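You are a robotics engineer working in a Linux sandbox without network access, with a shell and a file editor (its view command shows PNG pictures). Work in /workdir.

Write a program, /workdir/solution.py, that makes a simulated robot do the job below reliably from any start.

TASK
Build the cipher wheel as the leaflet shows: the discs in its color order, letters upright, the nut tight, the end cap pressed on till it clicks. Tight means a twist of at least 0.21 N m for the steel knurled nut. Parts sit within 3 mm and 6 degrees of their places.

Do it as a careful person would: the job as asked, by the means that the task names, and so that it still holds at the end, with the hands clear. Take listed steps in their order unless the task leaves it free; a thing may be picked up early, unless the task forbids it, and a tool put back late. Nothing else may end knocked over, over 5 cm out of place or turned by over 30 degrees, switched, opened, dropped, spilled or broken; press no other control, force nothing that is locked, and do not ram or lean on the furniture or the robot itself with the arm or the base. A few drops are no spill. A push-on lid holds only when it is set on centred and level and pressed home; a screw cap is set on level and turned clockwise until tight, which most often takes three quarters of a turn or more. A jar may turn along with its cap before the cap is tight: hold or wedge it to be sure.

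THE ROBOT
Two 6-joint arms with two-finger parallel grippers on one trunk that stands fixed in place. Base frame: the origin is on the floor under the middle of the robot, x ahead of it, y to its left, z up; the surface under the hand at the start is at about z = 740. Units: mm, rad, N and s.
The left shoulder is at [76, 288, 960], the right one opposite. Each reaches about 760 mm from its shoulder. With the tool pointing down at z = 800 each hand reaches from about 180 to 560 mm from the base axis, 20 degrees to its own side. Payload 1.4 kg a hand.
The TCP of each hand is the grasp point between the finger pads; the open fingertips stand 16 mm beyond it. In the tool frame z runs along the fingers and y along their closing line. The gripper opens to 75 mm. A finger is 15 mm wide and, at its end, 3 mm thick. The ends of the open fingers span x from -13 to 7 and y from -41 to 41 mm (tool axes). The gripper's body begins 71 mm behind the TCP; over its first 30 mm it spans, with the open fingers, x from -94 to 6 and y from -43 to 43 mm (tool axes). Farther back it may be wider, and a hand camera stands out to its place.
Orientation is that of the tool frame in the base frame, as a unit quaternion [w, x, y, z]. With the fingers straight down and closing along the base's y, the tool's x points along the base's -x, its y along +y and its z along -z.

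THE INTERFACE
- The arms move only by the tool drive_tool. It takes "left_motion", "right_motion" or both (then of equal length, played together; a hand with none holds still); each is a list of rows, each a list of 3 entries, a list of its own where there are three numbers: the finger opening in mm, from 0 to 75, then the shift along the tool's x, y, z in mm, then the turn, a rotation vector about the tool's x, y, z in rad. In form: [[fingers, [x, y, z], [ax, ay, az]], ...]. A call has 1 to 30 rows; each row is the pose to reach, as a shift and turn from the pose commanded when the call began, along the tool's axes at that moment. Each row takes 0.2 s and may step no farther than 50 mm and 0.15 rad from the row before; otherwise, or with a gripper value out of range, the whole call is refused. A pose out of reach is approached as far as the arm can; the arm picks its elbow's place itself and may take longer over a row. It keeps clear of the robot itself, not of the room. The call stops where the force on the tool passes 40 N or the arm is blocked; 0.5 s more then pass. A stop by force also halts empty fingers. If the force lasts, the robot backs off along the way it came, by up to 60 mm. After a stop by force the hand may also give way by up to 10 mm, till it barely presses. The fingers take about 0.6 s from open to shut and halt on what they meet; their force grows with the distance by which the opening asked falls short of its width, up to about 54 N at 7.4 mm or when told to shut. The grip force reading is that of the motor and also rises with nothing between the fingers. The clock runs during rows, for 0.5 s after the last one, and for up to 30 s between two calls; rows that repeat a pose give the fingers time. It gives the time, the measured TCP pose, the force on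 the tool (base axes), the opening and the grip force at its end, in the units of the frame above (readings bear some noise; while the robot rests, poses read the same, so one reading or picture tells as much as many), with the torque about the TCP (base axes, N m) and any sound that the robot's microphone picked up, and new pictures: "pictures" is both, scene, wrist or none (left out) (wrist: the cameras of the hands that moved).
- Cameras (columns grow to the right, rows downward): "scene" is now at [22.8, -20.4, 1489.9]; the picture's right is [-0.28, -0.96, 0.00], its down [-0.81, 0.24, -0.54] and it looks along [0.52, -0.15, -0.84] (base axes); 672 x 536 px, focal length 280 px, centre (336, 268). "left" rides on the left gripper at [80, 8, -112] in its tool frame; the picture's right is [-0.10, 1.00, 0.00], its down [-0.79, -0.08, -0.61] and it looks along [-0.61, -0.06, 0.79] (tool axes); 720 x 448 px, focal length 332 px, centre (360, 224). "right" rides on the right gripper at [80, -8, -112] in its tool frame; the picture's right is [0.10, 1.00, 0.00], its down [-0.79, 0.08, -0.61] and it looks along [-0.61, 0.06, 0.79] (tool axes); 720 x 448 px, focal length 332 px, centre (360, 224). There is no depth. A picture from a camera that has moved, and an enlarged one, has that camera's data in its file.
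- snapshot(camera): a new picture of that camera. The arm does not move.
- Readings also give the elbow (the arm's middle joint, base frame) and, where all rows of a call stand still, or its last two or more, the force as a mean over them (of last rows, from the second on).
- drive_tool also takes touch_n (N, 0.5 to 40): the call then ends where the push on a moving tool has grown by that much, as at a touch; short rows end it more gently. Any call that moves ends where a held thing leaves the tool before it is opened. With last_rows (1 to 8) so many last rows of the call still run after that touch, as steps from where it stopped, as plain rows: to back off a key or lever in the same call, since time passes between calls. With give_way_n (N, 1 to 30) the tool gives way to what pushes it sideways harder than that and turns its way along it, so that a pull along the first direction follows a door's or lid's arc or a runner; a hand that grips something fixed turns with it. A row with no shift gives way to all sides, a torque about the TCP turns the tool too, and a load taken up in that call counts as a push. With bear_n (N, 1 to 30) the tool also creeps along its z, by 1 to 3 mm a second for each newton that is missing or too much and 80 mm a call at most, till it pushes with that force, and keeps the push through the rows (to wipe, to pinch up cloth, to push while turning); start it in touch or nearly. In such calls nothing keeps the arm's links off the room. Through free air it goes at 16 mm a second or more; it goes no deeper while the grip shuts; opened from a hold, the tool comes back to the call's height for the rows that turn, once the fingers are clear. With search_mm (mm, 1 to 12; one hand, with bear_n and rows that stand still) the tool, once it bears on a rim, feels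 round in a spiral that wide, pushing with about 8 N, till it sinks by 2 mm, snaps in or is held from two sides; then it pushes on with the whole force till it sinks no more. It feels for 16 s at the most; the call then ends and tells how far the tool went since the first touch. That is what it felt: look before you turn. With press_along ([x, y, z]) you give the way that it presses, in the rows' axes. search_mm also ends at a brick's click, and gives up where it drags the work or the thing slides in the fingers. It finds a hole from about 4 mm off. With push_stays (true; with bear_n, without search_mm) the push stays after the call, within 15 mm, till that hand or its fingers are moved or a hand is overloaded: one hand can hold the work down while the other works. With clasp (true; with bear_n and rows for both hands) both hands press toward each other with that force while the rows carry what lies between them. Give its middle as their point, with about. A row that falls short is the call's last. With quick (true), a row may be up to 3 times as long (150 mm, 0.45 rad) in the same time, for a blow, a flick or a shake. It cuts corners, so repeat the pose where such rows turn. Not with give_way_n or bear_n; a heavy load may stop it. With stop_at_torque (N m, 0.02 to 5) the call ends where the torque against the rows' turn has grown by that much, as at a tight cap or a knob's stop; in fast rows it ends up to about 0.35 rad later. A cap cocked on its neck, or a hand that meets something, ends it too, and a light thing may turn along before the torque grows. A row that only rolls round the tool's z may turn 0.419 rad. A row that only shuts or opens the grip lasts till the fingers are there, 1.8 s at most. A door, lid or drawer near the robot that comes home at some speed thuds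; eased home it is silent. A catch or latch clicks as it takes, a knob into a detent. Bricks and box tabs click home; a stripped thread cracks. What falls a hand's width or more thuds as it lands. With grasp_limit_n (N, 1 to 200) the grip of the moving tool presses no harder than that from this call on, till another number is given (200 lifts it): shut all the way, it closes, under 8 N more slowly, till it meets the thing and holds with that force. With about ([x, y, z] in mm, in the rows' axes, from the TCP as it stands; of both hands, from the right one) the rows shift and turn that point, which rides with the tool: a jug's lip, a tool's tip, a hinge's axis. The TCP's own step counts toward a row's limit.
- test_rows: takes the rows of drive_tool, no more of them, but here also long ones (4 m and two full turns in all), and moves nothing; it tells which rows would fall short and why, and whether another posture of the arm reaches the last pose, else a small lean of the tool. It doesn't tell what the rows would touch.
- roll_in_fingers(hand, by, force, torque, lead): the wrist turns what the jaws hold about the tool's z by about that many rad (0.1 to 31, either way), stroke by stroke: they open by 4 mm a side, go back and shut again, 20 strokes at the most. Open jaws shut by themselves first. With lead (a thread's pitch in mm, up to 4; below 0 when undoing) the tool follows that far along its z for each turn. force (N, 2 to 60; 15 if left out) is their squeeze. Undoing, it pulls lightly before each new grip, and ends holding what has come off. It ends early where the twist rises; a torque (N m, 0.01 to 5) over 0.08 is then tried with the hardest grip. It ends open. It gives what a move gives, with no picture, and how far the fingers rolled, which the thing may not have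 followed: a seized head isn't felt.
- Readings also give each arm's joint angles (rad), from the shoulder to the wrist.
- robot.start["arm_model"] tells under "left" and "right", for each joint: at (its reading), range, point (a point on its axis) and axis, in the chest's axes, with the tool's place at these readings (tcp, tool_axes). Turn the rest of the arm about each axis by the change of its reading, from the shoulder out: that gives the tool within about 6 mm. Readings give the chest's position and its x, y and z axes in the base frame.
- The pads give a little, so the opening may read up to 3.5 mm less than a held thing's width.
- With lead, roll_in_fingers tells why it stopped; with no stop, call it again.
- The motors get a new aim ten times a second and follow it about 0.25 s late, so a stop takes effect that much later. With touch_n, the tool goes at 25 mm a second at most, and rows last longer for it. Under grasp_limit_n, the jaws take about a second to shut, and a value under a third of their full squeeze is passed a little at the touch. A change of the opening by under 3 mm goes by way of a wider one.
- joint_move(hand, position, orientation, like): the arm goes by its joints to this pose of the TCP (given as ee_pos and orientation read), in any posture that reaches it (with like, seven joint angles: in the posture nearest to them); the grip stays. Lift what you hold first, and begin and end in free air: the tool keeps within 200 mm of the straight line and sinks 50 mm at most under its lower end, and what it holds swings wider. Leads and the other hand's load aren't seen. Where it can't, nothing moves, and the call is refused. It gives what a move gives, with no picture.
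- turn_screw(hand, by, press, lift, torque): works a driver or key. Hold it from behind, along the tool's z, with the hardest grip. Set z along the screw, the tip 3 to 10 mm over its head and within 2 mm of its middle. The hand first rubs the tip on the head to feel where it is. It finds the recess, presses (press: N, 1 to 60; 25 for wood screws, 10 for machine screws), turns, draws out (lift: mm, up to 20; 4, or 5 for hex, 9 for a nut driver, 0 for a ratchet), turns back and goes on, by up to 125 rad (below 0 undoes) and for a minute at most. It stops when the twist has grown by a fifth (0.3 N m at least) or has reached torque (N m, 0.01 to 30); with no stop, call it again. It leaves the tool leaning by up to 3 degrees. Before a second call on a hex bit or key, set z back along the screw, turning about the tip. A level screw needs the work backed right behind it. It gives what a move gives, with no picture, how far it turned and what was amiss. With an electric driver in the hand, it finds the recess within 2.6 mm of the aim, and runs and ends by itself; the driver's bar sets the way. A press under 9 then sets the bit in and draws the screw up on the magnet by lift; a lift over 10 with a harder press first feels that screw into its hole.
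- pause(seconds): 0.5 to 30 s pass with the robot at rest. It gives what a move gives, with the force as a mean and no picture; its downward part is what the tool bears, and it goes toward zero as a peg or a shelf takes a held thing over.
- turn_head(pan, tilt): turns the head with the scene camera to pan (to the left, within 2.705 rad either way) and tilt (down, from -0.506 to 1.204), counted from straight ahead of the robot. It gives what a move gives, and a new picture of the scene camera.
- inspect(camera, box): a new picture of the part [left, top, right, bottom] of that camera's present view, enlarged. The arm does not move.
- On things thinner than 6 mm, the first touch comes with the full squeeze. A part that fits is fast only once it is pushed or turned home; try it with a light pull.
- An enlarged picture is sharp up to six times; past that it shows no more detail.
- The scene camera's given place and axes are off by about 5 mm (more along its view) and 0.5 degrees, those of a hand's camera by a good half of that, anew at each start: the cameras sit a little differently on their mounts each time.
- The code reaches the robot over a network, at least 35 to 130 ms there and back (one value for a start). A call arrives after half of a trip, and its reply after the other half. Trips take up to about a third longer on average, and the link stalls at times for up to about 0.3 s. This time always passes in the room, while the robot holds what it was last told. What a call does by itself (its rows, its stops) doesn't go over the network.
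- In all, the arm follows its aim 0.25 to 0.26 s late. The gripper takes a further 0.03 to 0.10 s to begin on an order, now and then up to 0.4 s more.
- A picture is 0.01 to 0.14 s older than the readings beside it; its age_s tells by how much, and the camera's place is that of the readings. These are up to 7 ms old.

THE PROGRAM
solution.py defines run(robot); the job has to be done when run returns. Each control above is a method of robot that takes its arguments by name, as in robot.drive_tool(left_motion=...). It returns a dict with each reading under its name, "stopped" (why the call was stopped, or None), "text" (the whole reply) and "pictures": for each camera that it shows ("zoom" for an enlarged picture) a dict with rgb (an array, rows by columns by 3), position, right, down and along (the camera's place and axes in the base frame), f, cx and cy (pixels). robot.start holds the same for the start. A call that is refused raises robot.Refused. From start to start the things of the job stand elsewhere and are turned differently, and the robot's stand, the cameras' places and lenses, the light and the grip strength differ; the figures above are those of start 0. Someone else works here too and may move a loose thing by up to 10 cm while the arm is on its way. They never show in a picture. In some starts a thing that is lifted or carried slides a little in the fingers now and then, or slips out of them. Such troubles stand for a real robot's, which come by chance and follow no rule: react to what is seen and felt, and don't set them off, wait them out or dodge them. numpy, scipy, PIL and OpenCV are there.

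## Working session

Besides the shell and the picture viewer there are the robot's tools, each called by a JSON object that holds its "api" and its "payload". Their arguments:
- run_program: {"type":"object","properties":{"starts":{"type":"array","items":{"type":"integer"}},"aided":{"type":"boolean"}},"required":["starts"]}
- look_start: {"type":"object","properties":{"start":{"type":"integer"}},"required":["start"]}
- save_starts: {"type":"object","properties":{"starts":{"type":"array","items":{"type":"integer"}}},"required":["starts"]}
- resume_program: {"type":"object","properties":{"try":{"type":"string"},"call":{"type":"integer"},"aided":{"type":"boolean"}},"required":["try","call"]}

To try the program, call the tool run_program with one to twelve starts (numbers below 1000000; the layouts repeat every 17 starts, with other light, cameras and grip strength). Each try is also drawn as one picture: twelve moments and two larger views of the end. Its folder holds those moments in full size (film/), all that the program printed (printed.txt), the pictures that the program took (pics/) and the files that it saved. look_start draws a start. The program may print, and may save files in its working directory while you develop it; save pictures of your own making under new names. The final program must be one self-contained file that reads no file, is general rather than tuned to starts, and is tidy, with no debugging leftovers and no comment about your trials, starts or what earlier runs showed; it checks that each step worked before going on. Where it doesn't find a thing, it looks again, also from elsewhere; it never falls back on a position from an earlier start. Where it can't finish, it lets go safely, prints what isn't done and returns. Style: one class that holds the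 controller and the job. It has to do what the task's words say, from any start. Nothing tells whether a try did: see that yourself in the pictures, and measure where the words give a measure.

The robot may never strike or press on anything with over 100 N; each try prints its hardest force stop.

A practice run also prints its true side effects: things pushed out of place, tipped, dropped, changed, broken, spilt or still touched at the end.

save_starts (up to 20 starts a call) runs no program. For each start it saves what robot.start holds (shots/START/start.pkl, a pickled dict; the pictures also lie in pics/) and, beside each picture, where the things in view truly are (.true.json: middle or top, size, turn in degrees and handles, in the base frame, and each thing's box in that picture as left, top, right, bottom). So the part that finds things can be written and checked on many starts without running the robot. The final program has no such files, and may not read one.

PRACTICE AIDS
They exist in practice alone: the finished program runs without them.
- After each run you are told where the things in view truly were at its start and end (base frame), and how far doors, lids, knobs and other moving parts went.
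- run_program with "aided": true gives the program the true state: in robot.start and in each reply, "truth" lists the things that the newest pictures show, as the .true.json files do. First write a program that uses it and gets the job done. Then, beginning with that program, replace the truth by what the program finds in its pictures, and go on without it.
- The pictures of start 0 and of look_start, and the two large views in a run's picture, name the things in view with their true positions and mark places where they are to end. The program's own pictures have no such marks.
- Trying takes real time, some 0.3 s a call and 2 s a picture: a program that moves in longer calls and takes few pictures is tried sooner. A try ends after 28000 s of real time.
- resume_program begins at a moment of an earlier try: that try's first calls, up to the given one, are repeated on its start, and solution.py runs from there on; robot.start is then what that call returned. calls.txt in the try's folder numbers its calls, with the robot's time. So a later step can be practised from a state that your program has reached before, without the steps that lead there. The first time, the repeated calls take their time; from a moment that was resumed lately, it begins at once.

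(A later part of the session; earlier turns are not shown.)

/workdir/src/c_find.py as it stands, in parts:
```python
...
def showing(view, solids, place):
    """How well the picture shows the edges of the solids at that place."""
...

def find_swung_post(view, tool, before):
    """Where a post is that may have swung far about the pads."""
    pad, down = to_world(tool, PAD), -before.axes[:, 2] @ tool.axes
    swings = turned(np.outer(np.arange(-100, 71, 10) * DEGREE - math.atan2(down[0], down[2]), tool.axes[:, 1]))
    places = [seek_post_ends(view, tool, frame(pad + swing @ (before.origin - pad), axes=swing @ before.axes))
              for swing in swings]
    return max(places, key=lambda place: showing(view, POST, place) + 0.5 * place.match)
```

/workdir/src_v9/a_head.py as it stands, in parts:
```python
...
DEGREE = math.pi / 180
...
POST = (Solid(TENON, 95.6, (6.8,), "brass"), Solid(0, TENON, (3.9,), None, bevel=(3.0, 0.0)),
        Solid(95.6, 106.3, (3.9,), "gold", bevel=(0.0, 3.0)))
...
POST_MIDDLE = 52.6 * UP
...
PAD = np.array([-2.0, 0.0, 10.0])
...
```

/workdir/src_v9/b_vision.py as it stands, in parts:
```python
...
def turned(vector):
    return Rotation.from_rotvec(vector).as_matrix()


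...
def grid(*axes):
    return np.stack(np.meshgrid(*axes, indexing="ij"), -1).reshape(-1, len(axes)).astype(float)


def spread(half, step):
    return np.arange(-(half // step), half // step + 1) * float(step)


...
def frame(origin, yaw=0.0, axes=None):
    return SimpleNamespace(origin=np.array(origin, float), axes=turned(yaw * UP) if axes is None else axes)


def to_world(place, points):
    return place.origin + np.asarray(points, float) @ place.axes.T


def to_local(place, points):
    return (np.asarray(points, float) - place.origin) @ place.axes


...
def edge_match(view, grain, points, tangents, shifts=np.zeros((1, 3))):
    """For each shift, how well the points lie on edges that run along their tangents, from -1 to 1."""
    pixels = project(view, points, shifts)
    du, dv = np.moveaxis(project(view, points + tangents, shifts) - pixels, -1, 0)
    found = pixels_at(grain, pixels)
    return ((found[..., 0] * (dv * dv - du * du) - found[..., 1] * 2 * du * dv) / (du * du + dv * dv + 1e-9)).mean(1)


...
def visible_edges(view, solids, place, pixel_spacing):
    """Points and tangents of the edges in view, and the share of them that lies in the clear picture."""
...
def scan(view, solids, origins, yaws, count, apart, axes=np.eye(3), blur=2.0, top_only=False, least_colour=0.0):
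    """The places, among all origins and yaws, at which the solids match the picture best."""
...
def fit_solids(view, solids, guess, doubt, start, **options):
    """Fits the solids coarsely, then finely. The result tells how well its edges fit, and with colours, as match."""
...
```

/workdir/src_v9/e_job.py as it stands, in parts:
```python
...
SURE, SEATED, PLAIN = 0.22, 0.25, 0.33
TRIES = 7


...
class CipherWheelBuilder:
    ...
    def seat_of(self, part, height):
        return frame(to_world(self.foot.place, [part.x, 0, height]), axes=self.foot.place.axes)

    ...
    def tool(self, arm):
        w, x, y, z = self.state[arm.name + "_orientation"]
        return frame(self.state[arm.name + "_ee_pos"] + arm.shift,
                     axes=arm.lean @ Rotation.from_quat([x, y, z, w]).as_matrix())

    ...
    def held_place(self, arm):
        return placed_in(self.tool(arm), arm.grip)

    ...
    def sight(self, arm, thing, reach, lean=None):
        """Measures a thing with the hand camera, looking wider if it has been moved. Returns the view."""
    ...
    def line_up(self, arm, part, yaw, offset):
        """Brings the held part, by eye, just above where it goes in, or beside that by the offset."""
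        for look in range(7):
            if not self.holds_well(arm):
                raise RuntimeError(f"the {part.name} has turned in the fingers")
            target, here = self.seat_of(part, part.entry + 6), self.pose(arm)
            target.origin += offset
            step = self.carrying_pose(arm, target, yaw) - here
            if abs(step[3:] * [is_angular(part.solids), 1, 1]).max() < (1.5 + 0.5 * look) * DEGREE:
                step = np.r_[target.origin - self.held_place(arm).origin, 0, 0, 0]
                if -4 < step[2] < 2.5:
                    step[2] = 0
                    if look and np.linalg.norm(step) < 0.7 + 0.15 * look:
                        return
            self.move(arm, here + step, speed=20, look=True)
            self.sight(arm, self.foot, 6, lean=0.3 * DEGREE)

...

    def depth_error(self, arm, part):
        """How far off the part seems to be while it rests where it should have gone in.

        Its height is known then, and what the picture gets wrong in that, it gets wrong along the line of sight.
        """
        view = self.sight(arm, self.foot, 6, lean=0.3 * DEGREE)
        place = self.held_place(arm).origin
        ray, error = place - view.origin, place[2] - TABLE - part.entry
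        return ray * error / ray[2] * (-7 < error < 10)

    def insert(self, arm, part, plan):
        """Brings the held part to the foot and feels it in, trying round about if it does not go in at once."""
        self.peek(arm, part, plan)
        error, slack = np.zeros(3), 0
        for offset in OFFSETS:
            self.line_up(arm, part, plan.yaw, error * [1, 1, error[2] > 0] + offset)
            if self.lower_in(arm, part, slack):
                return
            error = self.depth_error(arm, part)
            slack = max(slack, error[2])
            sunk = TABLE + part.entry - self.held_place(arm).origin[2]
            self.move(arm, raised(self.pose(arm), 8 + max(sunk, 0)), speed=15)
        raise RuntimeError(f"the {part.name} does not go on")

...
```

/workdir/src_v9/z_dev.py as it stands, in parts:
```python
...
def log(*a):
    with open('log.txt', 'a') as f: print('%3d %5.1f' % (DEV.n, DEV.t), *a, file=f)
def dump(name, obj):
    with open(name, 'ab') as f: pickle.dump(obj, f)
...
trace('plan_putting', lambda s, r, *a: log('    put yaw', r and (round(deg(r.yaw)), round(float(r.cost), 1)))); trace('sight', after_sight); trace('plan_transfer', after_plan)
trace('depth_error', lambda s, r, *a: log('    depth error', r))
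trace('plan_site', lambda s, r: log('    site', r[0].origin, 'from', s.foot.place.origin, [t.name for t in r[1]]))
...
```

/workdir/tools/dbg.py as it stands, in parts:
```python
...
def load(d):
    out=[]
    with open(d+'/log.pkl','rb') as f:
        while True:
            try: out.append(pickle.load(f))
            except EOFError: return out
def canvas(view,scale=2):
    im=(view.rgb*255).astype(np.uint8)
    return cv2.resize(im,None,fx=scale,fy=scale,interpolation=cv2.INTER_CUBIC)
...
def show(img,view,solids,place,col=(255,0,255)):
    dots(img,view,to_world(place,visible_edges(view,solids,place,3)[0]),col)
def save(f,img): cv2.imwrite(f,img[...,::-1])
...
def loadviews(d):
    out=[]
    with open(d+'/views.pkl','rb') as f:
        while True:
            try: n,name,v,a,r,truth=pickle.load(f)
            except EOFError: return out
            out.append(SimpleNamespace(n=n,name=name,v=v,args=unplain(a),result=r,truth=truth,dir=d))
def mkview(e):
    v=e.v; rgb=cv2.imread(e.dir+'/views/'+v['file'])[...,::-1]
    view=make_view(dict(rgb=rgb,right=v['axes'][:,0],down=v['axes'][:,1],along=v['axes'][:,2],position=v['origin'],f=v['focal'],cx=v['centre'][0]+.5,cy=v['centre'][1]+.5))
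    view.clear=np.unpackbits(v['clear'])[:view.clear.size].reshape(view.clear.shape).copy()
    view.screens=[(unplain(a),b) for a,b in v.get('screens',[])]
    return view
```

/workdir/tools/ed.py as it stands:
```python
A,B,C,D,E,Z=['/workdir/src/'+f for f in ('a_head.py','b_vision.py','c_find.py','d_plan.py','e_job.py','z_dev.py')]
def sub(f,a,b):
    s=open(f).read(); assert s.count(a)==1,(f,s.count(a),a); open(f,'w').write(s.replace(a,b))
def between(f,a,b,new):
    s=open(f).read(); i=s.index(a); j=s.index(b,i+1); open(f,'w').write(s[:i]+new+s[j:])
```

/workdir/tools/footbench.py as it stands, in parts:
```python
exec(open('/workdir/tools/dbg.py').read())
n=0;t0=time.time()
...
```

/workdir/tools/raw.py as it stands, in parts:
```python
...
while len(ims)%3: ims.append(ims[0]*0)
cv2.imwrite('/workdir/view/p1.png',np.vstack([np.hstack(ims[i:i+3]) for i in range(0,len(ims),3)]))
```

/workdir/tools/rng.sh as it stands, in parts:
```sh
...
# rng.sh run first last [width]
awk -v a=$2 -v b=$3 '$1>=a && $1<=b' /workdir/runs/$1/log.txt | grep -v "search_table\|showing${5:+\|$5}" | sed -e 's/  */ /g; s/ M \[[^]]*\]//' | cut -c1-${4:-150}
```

```bash
cd /workdir; python3 - <<'E'
exec(open('tools/ed.py').read())
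between(E,'    def depth_error(','    def insert(','''    def sighting_error(self, arm, part):
        """How far off the part seems to be while it is stuck.

        If it is partly on, it is truly centred. If it rests where it should have gone in, its height is known,
        and what the picture gets wrong in that, it gets wrong along the line of sight.
        """
        view = self.sight(arm, self.foot, 6, STEADY)
        place = self.held_place(arm).origin
        ray, miss = place - view.origin, place - self.seat_of(part, part.entry).origin
        if miss[2] < -7:
            return miss * [1, 1, 0] * (np.hypot(*miss[:2]) < 6)
        return ray * miss[2] / ray[2] * (miss[2] < 10)

''')
sub(E,'error = self.depth_error(arm, part)','error = self.sighting_error(arm, part)')
sub(E,'self.sight(arm, self.foot, 6, lean=0.3 * DEGREE)','self.sight(arm, self.foot, 6, STEADY)')
sub(E,'TRIES = 7\n','# How far the lean of an arm may change over a short way.\nSTEADY = 0.15 * DEGREE\nTRIES = 7\n')
s=open(Z).read(); open(Z,'w').write(s.replace('depth_error','sighting_error'))
E
grep -n "sighting_error" src/z_dev.py | cut -c1-150; sed -n 36,48p src/z_dev.py | cut -c1-220;  sed -n 100,136p src/z_dev.py | cut -c1-220
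```

```text
85:trace('sighting_error', lambda s, r, *a: log('    depth error', r))
    if isinstance(x, (list, tuple)): return [plain(v) for v in x]
    return copy.deepcopy(x)
def spy(name, describe):
    inner = globals()[name]
    def outer(view, *a, **k):
        a += tuple(k.values()); t = time.process_time(); r = inner(view, *a)
        dump('views.pkl', (DEV.n, name, pack(view), [plain(v) for v in a if not isinstance(v, np.ndarray) or v.size < 50], plain(r), DEV.truth))
        log('   ', name, describe(r, *a), '%.1fs' % (time.process_time() - t))
        return r
    globals()[name] = outer
def deg(v): return np.degrees(v)
for nm in ('locate_foot',): spy(nm, lambda r, s, g, *a: 'm %.2f e %.2f q %.2f d %s yaw %.1f lean %s' % (r.match, r.edges, r.quality, r.origin - g.origin, deg(wrapped(yaw_of(r) - yaw_of(g))), deg(r.axes[:2, 2])))
spy('locate_fallen_post', lambda r, g, *a: 'm %.2f from %s to %s axis %s true %s' % (r.match, to_world(g, POST_MIDDLE), to_world(r, POST_MIDDLE), r.axes[:, 2] * 100, truth_of('brass post')))
        b.build()
    except Exception:
        log(traceback.format_exc()); print(traceback.format_exc()[-600:])
    log('END cpu %.0f' % (time.process_time() - DEV.cpu))
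def truth_of(key): return [(t['centre'], t['tilt'], t['yaw']) for t in DEV.truth if key in t['name']]
spy('find_swung_post', lambda r, t, g: 'ends %.2f alpha %.1f' % (r.match, deg(math.atan2(*(-r.axes[:, 2] @ t.axes)[[0, 2]]))))
for name in ('right_post', 'swivel', 'lay_down', 'has_landed_well', 'require', 'fetch'): trace(name)
for name in ('swivel', 'right_post'): trace(name, lambda s, r, arm: log('    hangs at', deg(s.upright_tilt(arm)), 'tool tilt', deg(s.pose(arm)[4]), truth_of('brass post')))
def drop_test(b, drops):
    """Opens the fingers on purpose for two rows: name -> list of (move since the grasp, share of its rows)."""
    inner, count = b.drive, {}
    def drive(arm, rows, *a, **k):
        for other in b.arms:
            if not other.held: count[other.name] = 0
        todo = arm.held and drops.get(arm.held.name)
        if todo:
            if count[arm.name] == todo[0][0]:
                at = min(int(todo.pop(0)[1] * len(rows)), len(rows) - 1)
                rows = list(rows) + [rows[-1]] * 3
                rows[at:at + 2] = [(arm.held.width + 12, *r[1:]) for r in rows[at:at + 2]]
                log('EXP drop', arm.held.name, at, len(rows))
            count[arm.name] += 1
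        return inner(arm, rows, *a, **k)
    b.drive = drive
def HOOK(b):
    start = int(os.getcwd().split('start')[-1])
    if start in DROPS: drop_test(b, DROPS[start])
    if 3000 <= start < 4000:
        b.discs = []; b.update_models()
        inner = b.add; b.add = lambda part: inner(part) if part in b.posts else None
        b.tighten = lambda: None
DROPS = {3000: {'first post': [(1, .3)], 'second post': [(0, .7)]},
         3001: {'first post': [(1, .5)], 'second post': [(1, .2)]},
         3003: {'first post': [(1, .1)], 'second post': [(1, .4)]},
         3004: {'first post': [(1, .7)]},
         3005: {'second post': [(1, .4)]},
         3006: {'first post': [(1, .4)]}}
```

```bash
cd /workdir; cat > tools/swungbench.py <<'E'
exec(open('/workdir/tools/dbg.py').read())
import os
def al(r,t): return math.degrees(math.atan2(*(-r.axes[:, 2] @ t.axes)[[0, 2]]))
ims=[]
for d in sorted(glob.glob('/workdir/runs/0[2-9]*')):
    if not os.path.exists(d+'/views.pkl') or 'find_swung' not in open(d+'/log.txt').read(): continue
    if len(sys.argv)>1 and not any(a in d for a in sys.argv[1:]): continue
    for e in loadviews(d):
        if e.name!='find_swung_post': continue
        v=mkview(e); t,before=e.args[:2]
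        r=find_swung_post(v,t,before)
        ps=[x for x in e.truth if 'brass post' in x['name']]
        if not ps: continue
        p=min(ps,key=lambda x:np.linalg.norm(x['centre']-t.origin))
        tt=math.degrees(math.acos(-t.axes[2,2])); lean=min(p['tilt'],180-p['tilt'])
        c=to_local(t,p['centre'])-PAD
        print(d[-13:],e.n,'before %4.0f old %4.0f new %4.0f | true %4.0f or %4.0f (centre %4.0f, %2.0f) est dist %2.0f'%(al(before,t),al(e.result,t),al(r,t),tt-lean,tt+lean,math.degrees(math.atan2(c[0],c[2])),np.hypot(c[0],c[2]),np.linalg.norm(to_world(r,POST_MIDDLE)-to_world(t,PAD))))
        im=canvas(v,1); show(im,v,POST,r); im=im[:260,280:440].copy(); cv2.putText(im,d[-4:]+':%d'%e.n,(2,14),0,.5,(255,255,0),1); ims.append(im)
while len(ims)%10: ims.append(ims[0]*0)
save('/workdir/view/p1.png',np.vstack([np.hstack(ims[i:i+10]) for i in range(0,len(ims),10)]))
E
python3 - <<'E'
exec(open('tools/ed.py').read())
sub(C,'''    return max(places, key=lambda place: showing(view, POST, place) + 0.5 * place.match)''','''
    def evidence(place):
        """Seen end on, a post would always match; so the length of the matched edges counts."""
        return (showing(view, POST, place) + 0.5 * place.match - 0.2) * len(visible_edges(view, POST, place, 2)[0]) ** 0.5

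    return max(places, key=evidence)''')
E
python3 tools/swungbench.py
```

```text
026_start3000 70 before   20 old  -33 new  -33 | true   -5 or   53 (centre   -9, 48) est dist 37
026_start3000 100 before   20 old  -14 new  -14 | true  -13 or   61 (centre   -2, 42) est dist 37
026_start3001 53 before   20 old   34 new   34 | true   21 or   31 (centre   33, 38) est dist 36
026_start3001 97 before   20 old   63 new   63 | true   -4 or   56 (centre   53, 45) est dist 36
026_start3001 114 before   20 old   11 new   11 | true   11 or   37 (centre   18, 37) est dist 38
026_start3002 85 before   20 old   17 new   17 | true   16 or   32 (centre   13, 38) est dist 39
026_start3004 60 before   20 old   41 new   41 | true   11 or   37 (centre   36, 39) est dist 36
026_start3004 64 before   20 old   39 new   39 | true   11 or   37 (centre   36, 39) est dist 36
026_start3004 68 before   20 old   38 new   38 | true   12 or   36 (centre   33, 39) est dist 36
026_start3005 93 before   20 old   67 new   67 | true  -61 or  109 (centre  106, 38) est dist 36
026_start3005 97 before   20 old   70 new   70 | true  -62 or  110 (centre  105, 38) est dist 36
026_start3005 101 before   20 old   70 new   70 | true  -62 or  110 (centre  106, 38) est dist 36
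030_start3000 62 before   14 old   10 new   10 | true   11 or   39 (centre   24, 34) est dist 34
030_start3004 43 before   38 old   65 new   65 | true  -23 or   73 (centre   79, 35) est dist 35
030_start3004 50 before   22 old   80 new   80 | true  -17 or   67 (centre   70, 35) est dist 31
030_start3004 57 before   31 old   65 new   65 | true  -13 or   63 (centre   67, 35) est dist 24
030_start3004 75 before    2 old  -32 new   -8 | true  -10 or   58 (centre  -13, 40) est dist 33
030_start3004 82 before   20 old   50 new   50 | true   12 or   38 (centre   37, 33) est dist 29
030_start3004 89 before   19 old   18 new   18 | true   12 or   38 (centre   -2, 18) est dist 28
030_start3004 107 before   28 old   31 new   31 | true   18 or   32 (centre   34, 37) est dist 42
030_start3005 90 before  -18 old  -32 new  -32 | true  -24 or   72 (centre  -19, 42) est dist 32
030_start3005 97 before   15 old    6 new    6 | true   25 or   25 (centre   28, 40) est dist 29
030_start3006 59 before   15 old  -33 new  -17 | true  -16 or   66 (centre  -15, 41) est dist 33
030_start3006 66 before   20 old   43 new   43 | true   18 or   32 (centre   32, 35) est dist 28
030_start3006 73 before   19 old   20 new   20 | true   12 or   38 (centre   10, 33) est dist 23
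030_start3006 123 before   45 old   60 new   60 | true   -2 or   52 (centre   47, 41) est dist 37
030_start3006 130 before   19 old   22 new   22 | true   18 or   32 (centre   17, 42) est dist 34
/034_start114 139 before   25 old   25 new   25 | true   21 or   29 (centre   38, 32) est dist 35
/034_start148 165 before   15 old  -51 new  -51 | true  -55 or  105 (centre   48, 10) est dist 32
/034_start148 173 before   12 old  -51 new  -51 | true  -55 or  105 (centre   45, 11) est dist 28
/034_start148 250 before   -6 old  -32 new  -32 | true  -15 or   65 (centre  -21, 42) est dist 29
/034_start148 257 before   13 old  -32 new  -32 | true    5 or   45 (centre   -3, 40) est dist 21
/034_start148 264 before   10 old   37 new   37 | true    5 or   45 (centre   36, 36) est dist 13
/034_start148 283 before  -28 old  -35 new  -35 | true  -32 or   82 (centre  -35, 44) est dist 33
/034_start148 290 before   16 old  -31 new  -31 | true   -2 or   52 (centre   -8, 43) est dist 25
/034_start148 297 before   15 old   52 new   43 | true   11 or   39 (centre   32, 40) est dist 16
/034_start148 315 before  -28 old  -30 new  -30 | true  -36 or   84 (centre  -37, 44) est dist 33
```

View /workdir/view/p1.png

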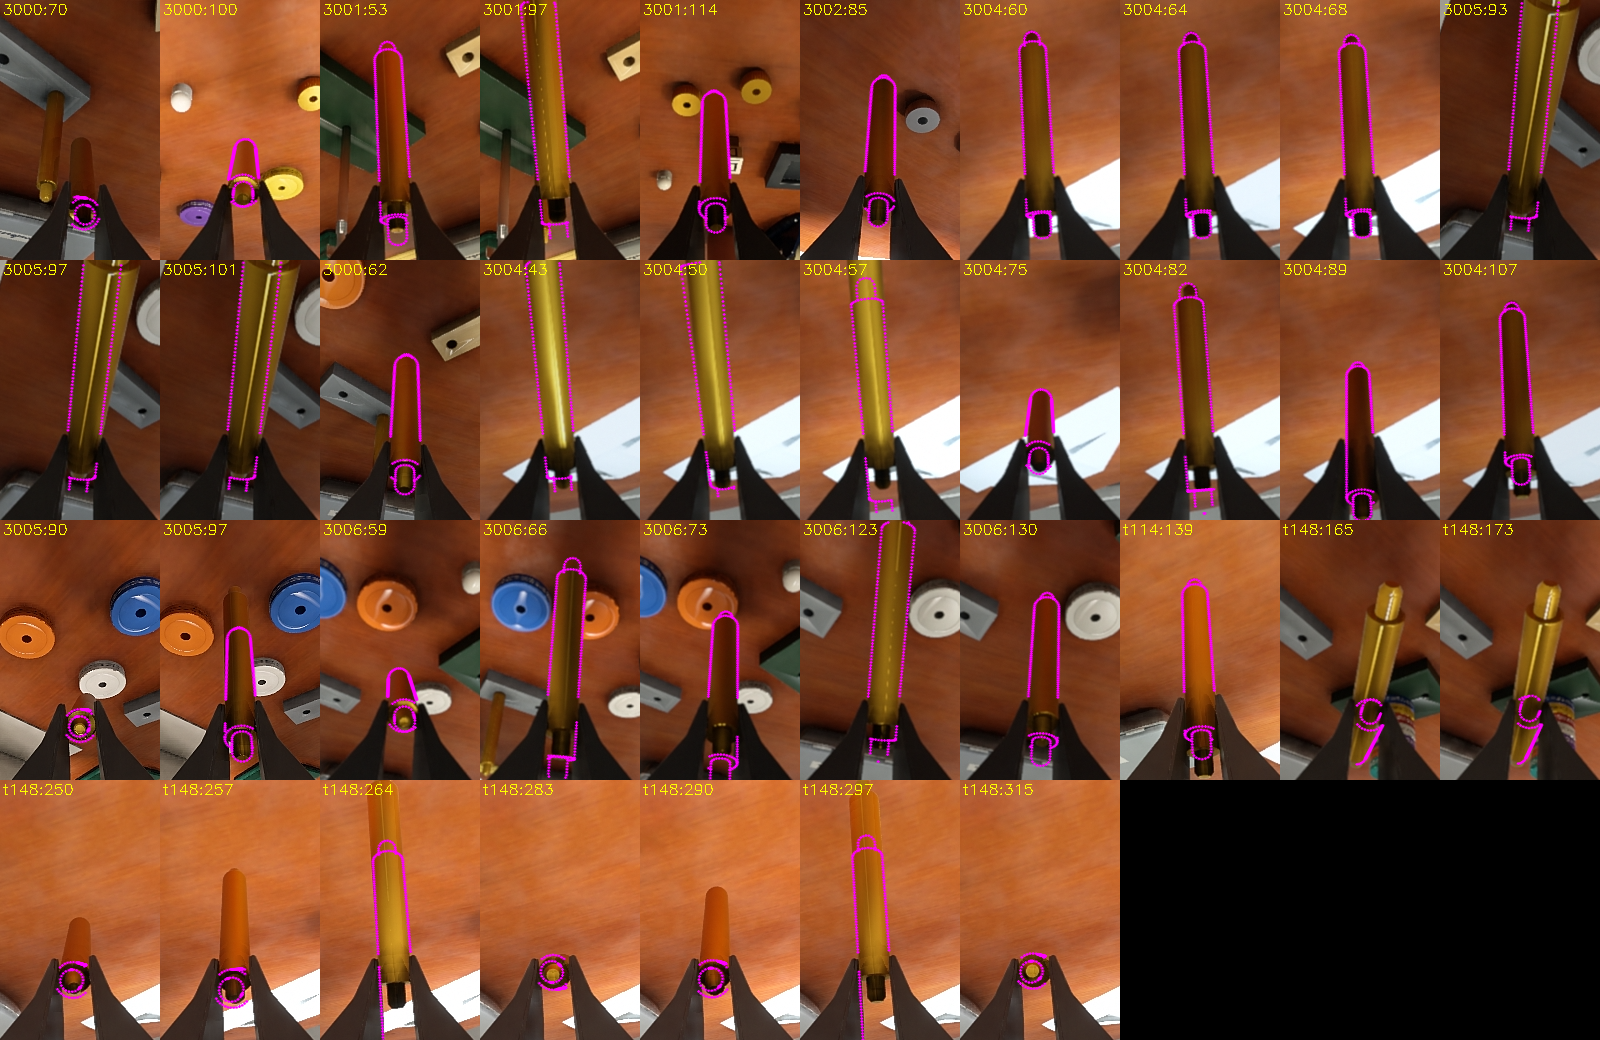

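```bash
cd /workdir; python3 - <<'E'
exec(open('tools/ed.py').read())
s=open(C).read(); i=s.index('def find_swung_post(')
open(C,'w').write(s[:i]+'''def find_swung_post(view, tool, height):
    """Where a post is that has the pads at about that height, but may have swung far about them."""
    pad, fits = to_world(tool, PAD), []
    for swing in np.arange(-60, 111, 4) * DEGREE:
        axes = tool.axes @ turned([0, swing + math.pi, 0])
        guess = frame(pad - height * axes[:, 2], axes=axes)
        origins = to_world(guess, grid(spread(6, 1), spread(1.5, 0.5), spread(6, 2)))
        fits += [fit_solids(view, POST, guess, [3, 1, 3, 0.02, 0.05, 0.01], start, pivot=pad, doubt_axes=axes)
                 for start in [guess] + scan(view, POST, origins, [0.0], 2, 4, axes, blur=1.3)]
    # Seen end on, a post would always match; so the length of its edges counts too.
    return max(fits, key=lambda place: place.edges * len(visible_edges(view, POST, place, 2)[0]) ** POWER)
''')
s=open('tools/swungbench.py').read().replace('r=find_swung_post(v,t,before)','POWER=float(os.environ.get("P",.5)); r=find_swung_post(v,t,89)').replace("al(before,t),","0 if np.isscalar(before) else al(before,t),").replace("'before %4.0f old","'%4.0f old")
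open('tools/swungbench.py','w').write(s)
E
time python3 tools/swungbench.py | cut -c1-17,22-
```

```text
026_start3000 70  old  -33 new   -6 | true   -5 or   53 (centre   -9, 48) est dist 40
026_start3000 1000 old  -14 new  -30 | true  -13 or   61 (centre   -2, 42) est dist 36
026_start3001 53  old   34 new   30 | true   21 or   31 (centre   33, 38) est dist 41
026_start3001 97  old   63 new   62 | true   -4 or   56 (centre   53, 45) est dist 37
026_start3001 1140 old   11 new   12 | true   11 or   37 (centre   18, 37) est dist 40
026_start3002 85  old   17 new   16 | true   16 or   32 (centre   13, 38) est dist 38
026_start3004 60  old   41 new   39 | true   11 or   37 (centre   36, 39) est dist 35
026_start3004 64  old   39 new   39 | true   11 or   37 (centre   36, 39) est dist 36
026_start3004 68  old   38 new   38 | true   12 or   36 (centre   33, 39) est dist 36
026_start3005 93  old   67 new  110 | true  -61 or  109 (centre  106, 38) est dist 36
026_start3005 97  old   70 new  110 | true  -62 or  110 (centre  105, 38) est dist 36
026_start3005 1010 old   70 new  110 | true  -62 or  110 (centre  106, 38) est dist 36
030_start3000 62  old   10 new   12 | true   11 or   39 (centre   24, 34) est dist 37
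030_start3004 43  old   65 new   84 | true  -23 or   73 (centre   79, 35) est dist 37
030_start3004 50  old   80 new   63 | true  -17 or   67 (centre   70, 35) est dist 39
030_start3004 57  old   65 new   63 | true  -13 or   63 (centre   67, 35) est dist 39
030_start3004 75  old  -32 new   -7 | true  -10 or   58 (centre  -13, 40) est dist 42
030_start3004 82  old   50 new   41 | true   12 or   38 (centre   37, 33) est dist 39
030_start3004 89  old   18 new    2 | true   12 or   38 (centre   -2, 18) est dist 38
030_start3004 1078 old   31 new   35 | true   18 or   32 (centre   34, 37) est dist 35
030_start3005 90  old  -32 new  -32 | true  -24 or   72 (centre  -19, 42) est dist 36
030_start3005 97  old    6 new   24 | true   25 or   25 (centre   28, 40) est dist 36
030_start3006 59  old  -33 new  -16 | true  -16 or   66 (centre  -15, 41) est dist 39
030_start3006 66  old   43 new   32 | true   18 or   32 (centre   32, 35) est dist 36
030_start3006 73  old   20 new   12 | true   12 or   38 (centre   10, 33) est dist 33
030_start3006 1235 old   60 new   52 | true   -2 or   52 (centre   47, 41) est dist 42
030_start3006 1309 old   22 new  -32 | true   18 or   32 (centre   17, 42) est dist 36
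/034_start114 1395 old   25 new   30 | true   21 or   29 (centre   38, 32) est dist 28
/034_start148 1655 old  -51 new    7 | true  -55 or  105 (centre   48, 10) est dist 39
/034_start148 1732 old  -51 new    8 | true  -55 or  105 (centre   45, 11) est dist 38
/034_start148 2506 old  -32 new  -11 | true  -15 or   65 (centre  -21, 42) est dist 40
/034_start148 2573 old  -32 new   10 | true    5 or   45 (centre   -3, 40) est dist 41
/034_start148 2640 old   37 new   47 | true    5 or   45 (centre   36, 36) est dist 41
/034_start148 2838 old  -35 new  -34 | true  -32 or   82 (centre  -35, 44) est dist 39
/034_start148 2906 old  -31 new    1 | true   -2 or   52 (centre   -8, 43) est dist 43
/034_start148 2975 old   52 new   42 | true   11 or   39 (centre   32, 40) est dist 44
/034_start148 3158 old  -30 new  -34 | true  -36 or   84 (centre  -37, 44) est dist 37
real	1m21.153s
user	1m20.479s
sys	0m0.254s
```

View /workdir/view/p1.png

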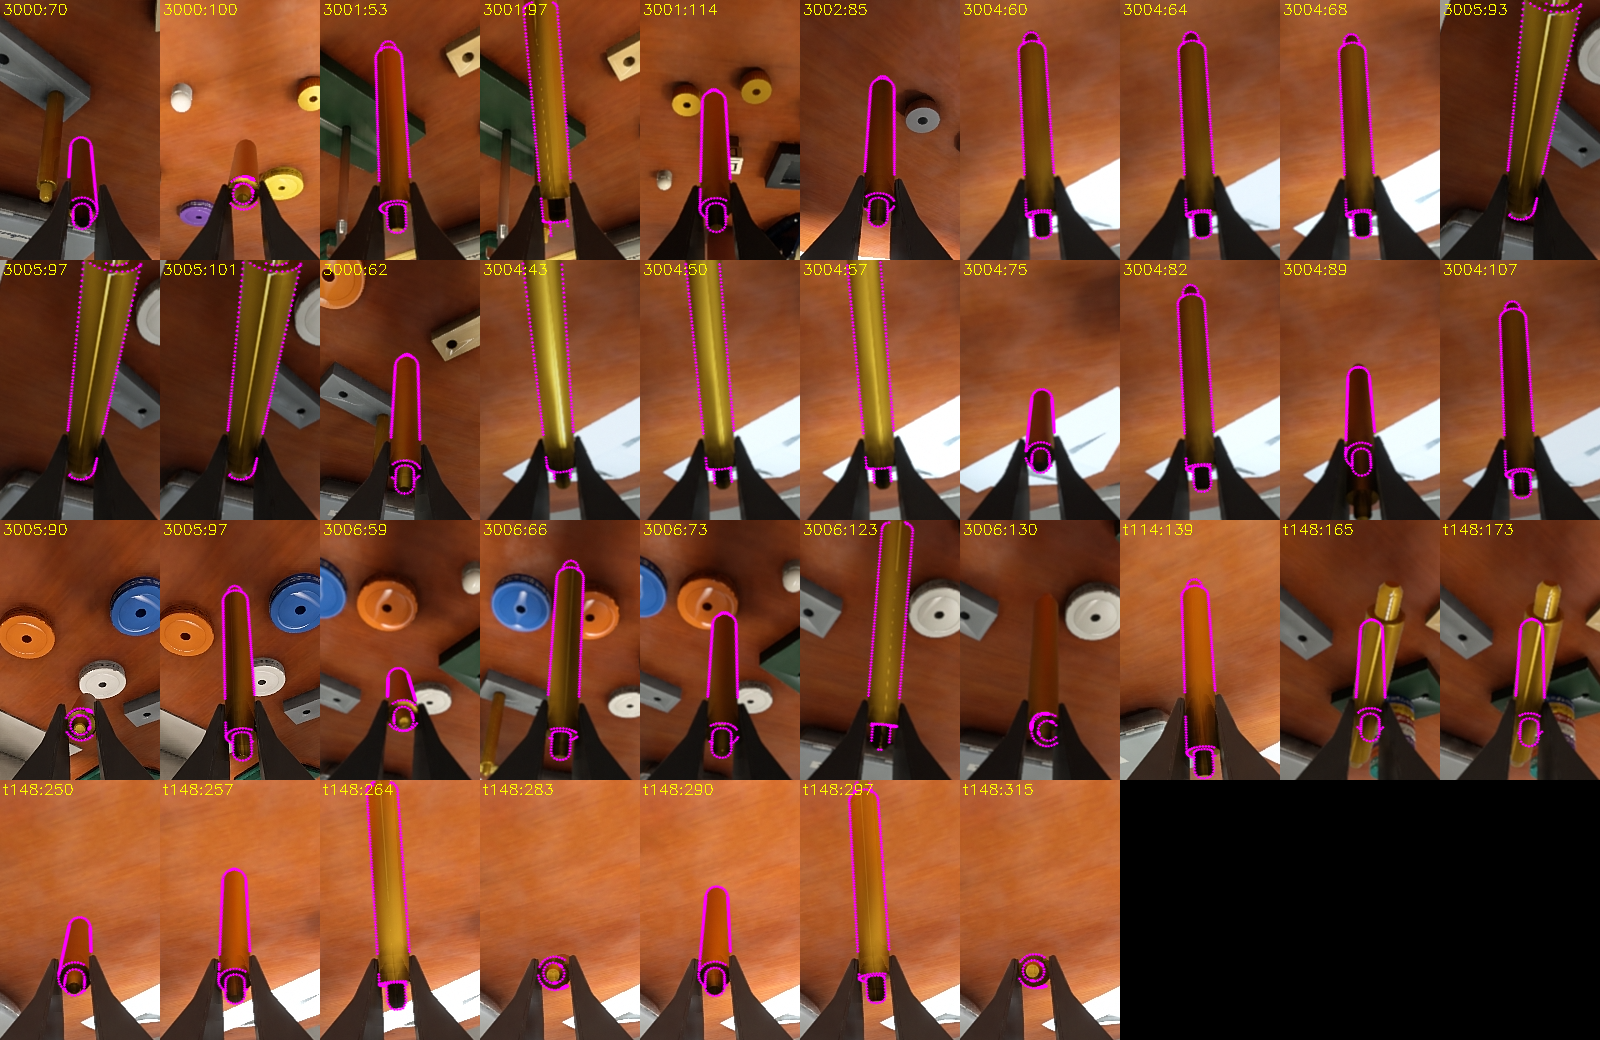

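```bash
cd /workdir; python3 - <<'E'
exec(open('tools/ed.py').read())
s=open(C).read(); i=s.index('def find_swung_post(')
open(C,'w').write(s[:i]+'''def find_swung_post(view, tool):
    """Where a held post is that may have swung and slid far between the pads."""
    pad, fits = to_world(tool, PAD), []
    for swing, height in product(np.arange(-60, 111, 4) * DEGREE, (89, 74, 59)):
        axes = tool.axes @ turned([0, swing + math.pi, 0])
        guess = frame(pad - height * axes[:, 2], axes=axes)
        origins = to_world(guess, grid(spread(6, 1), spread(1.5, 0.5), spread(6, 2)))
        fits += [fit_solids(view, POST, guess, [3, 1, 3, 0.02, 0.05, 0.01], start, pivot=pad, doubt_axes=axes)
                 for start in [guess] + scan(view, POST, origins, [0.0], 2, 4, axes, blur=1.3)]
    # Seen end on, a post would always match; so the length of its edges counts too.
    return max(fits, key=lambda place: place.edges * len(visible_edges(view, POST, place, 2)[0]) ** POWER)
''')
E
cat > /tmp/sb.py <<'E'
exec(open('/workdir/tools/dbg.py').read())
import os
src=open('/workdir/src/c_find.py').read(); src=src[src.index('def find_swung_post('):src.index('    # Seen end on')]+'    return fits\n'; exec(src)
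def al(r,t): return math.degrees(math.atan2(*(-r.axes[:, 2] @ t.axes)[[0, 2]]))
out=[];k=0
for d in sorted(glob.glob('/workdir/runs/0[2-9]*')):
    if not os.path.exists(d+'/views.pkl') or 'find_swung' not in open(d+'/log.txt').read(): continue
    for e in loadviews(d):
        if e.name!='find_swung_post': continue
        k+=1
        if k%2!=int(sys.argv[1]): continue
        v=mkview(e); t=e.args[0]; fs=find_swung_post(v,t)
        p=min([x for x in e.truth if 'brass post' in x['name']],key=lambda x:np.linalg.norm(x['centre']-t.origin))
        tt=math.degrees(math.acos(-t.axes[2,2])); lean=min(p['tilt'],180-p['tilt']); c=to_local(t,p['centre'])-PAD; ca=math.degrees(math.atan2(c[0],c[2]))
        true=min((tt-lean,tt+lean),key=lambda a:abs(a-ca))
        rows=[]
        g2=v.grain*((v.contrast+2.5)/(v.contrast+1.0))[...,None]
        for f in fs:
            P,T,_=visible_edges(v,POST,f,2)
            if len(P)<8: continue
            rows.append((al(f,t),np.linalg.norm(to_world(f,POST_MIDDLE)-to_world(t,PAD)),f.edges,len(P),edge_match(v,g2,to_world(f,P),T@f.axes.T)[0]))
        out.append((d[-4:],e.n,true,np.hypot(c[0],c[2]),np.array(rows)))
pickle.dump(out,open('/tmp/sb%s.pkl'%sys.argv[1],'wb'))
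E
python3 /tmp/sb.py 0 & python3 /tmp/sb.py 1; wait; python3 - <<'E'
import pickle,numpy as np
o=pickle.load(open('/tmp/sb0.pkl','rb'))+pickle.load(open('/tmp/sb1.pkl','rb'))
for col in (2,4):
  for base in (0,.15,.3):
    for P in (.3,.5,.75,1):
        bad=[]
        for d,n,true,dist,r in o:
            b=r[np.argmax((r[:,col]-base)*r[:,3]**P)]
            if abs(b[0]-true)>9 or abs(b[1]-dist)>12: bad.append('%s:%d'%(d,n))
        print(col,base,P,len(bad),bad if len(bad)<6 else '')
E
```

```text
2 0 0.3 9 
2 0 0.5 5 ['3000:100', '3004:43', '3001:114', '3005:90', '3006:130']
2 0 0.75 6 
2 0 1 12 
2 0.15 0.3 9 
2 0.15 0.5 7 
2 0.15 0.75 6 
2 0.15 1 6 
2 0.3 0.3 10 
2 0.3 0.5 9 
2 0.3 0.75 7 
2 0.3 1 6 
4 0 0.3 2 ['3000:100', '3006:130']
4 0 0.5 3 ['3000:100', '3005:90', '3006:130']
4 0 0.75 7 
4 0 1 11 
4 0.15 0.3 3 ['3000:100', '3006:59', '3006:130']
4 0.15 0.5 2 ['3000:100', '3006:130']
4 0.15 0.75 5 ['3000:100', '3004:43', '3005:90', '3006:130', 't148:315']
4 0.15 1 7 
4 0.3 0.3 3 ['3000:100', '3006:59', '3006:130']
4 0.3 0.5 2 ['3000:100', '3006:130']
4 0.3 0.75 3 ['3000:100', '3005:90', '3006:130']
4 0.3 1 3 ['3000:100', '3005:90', '3006:130']
```

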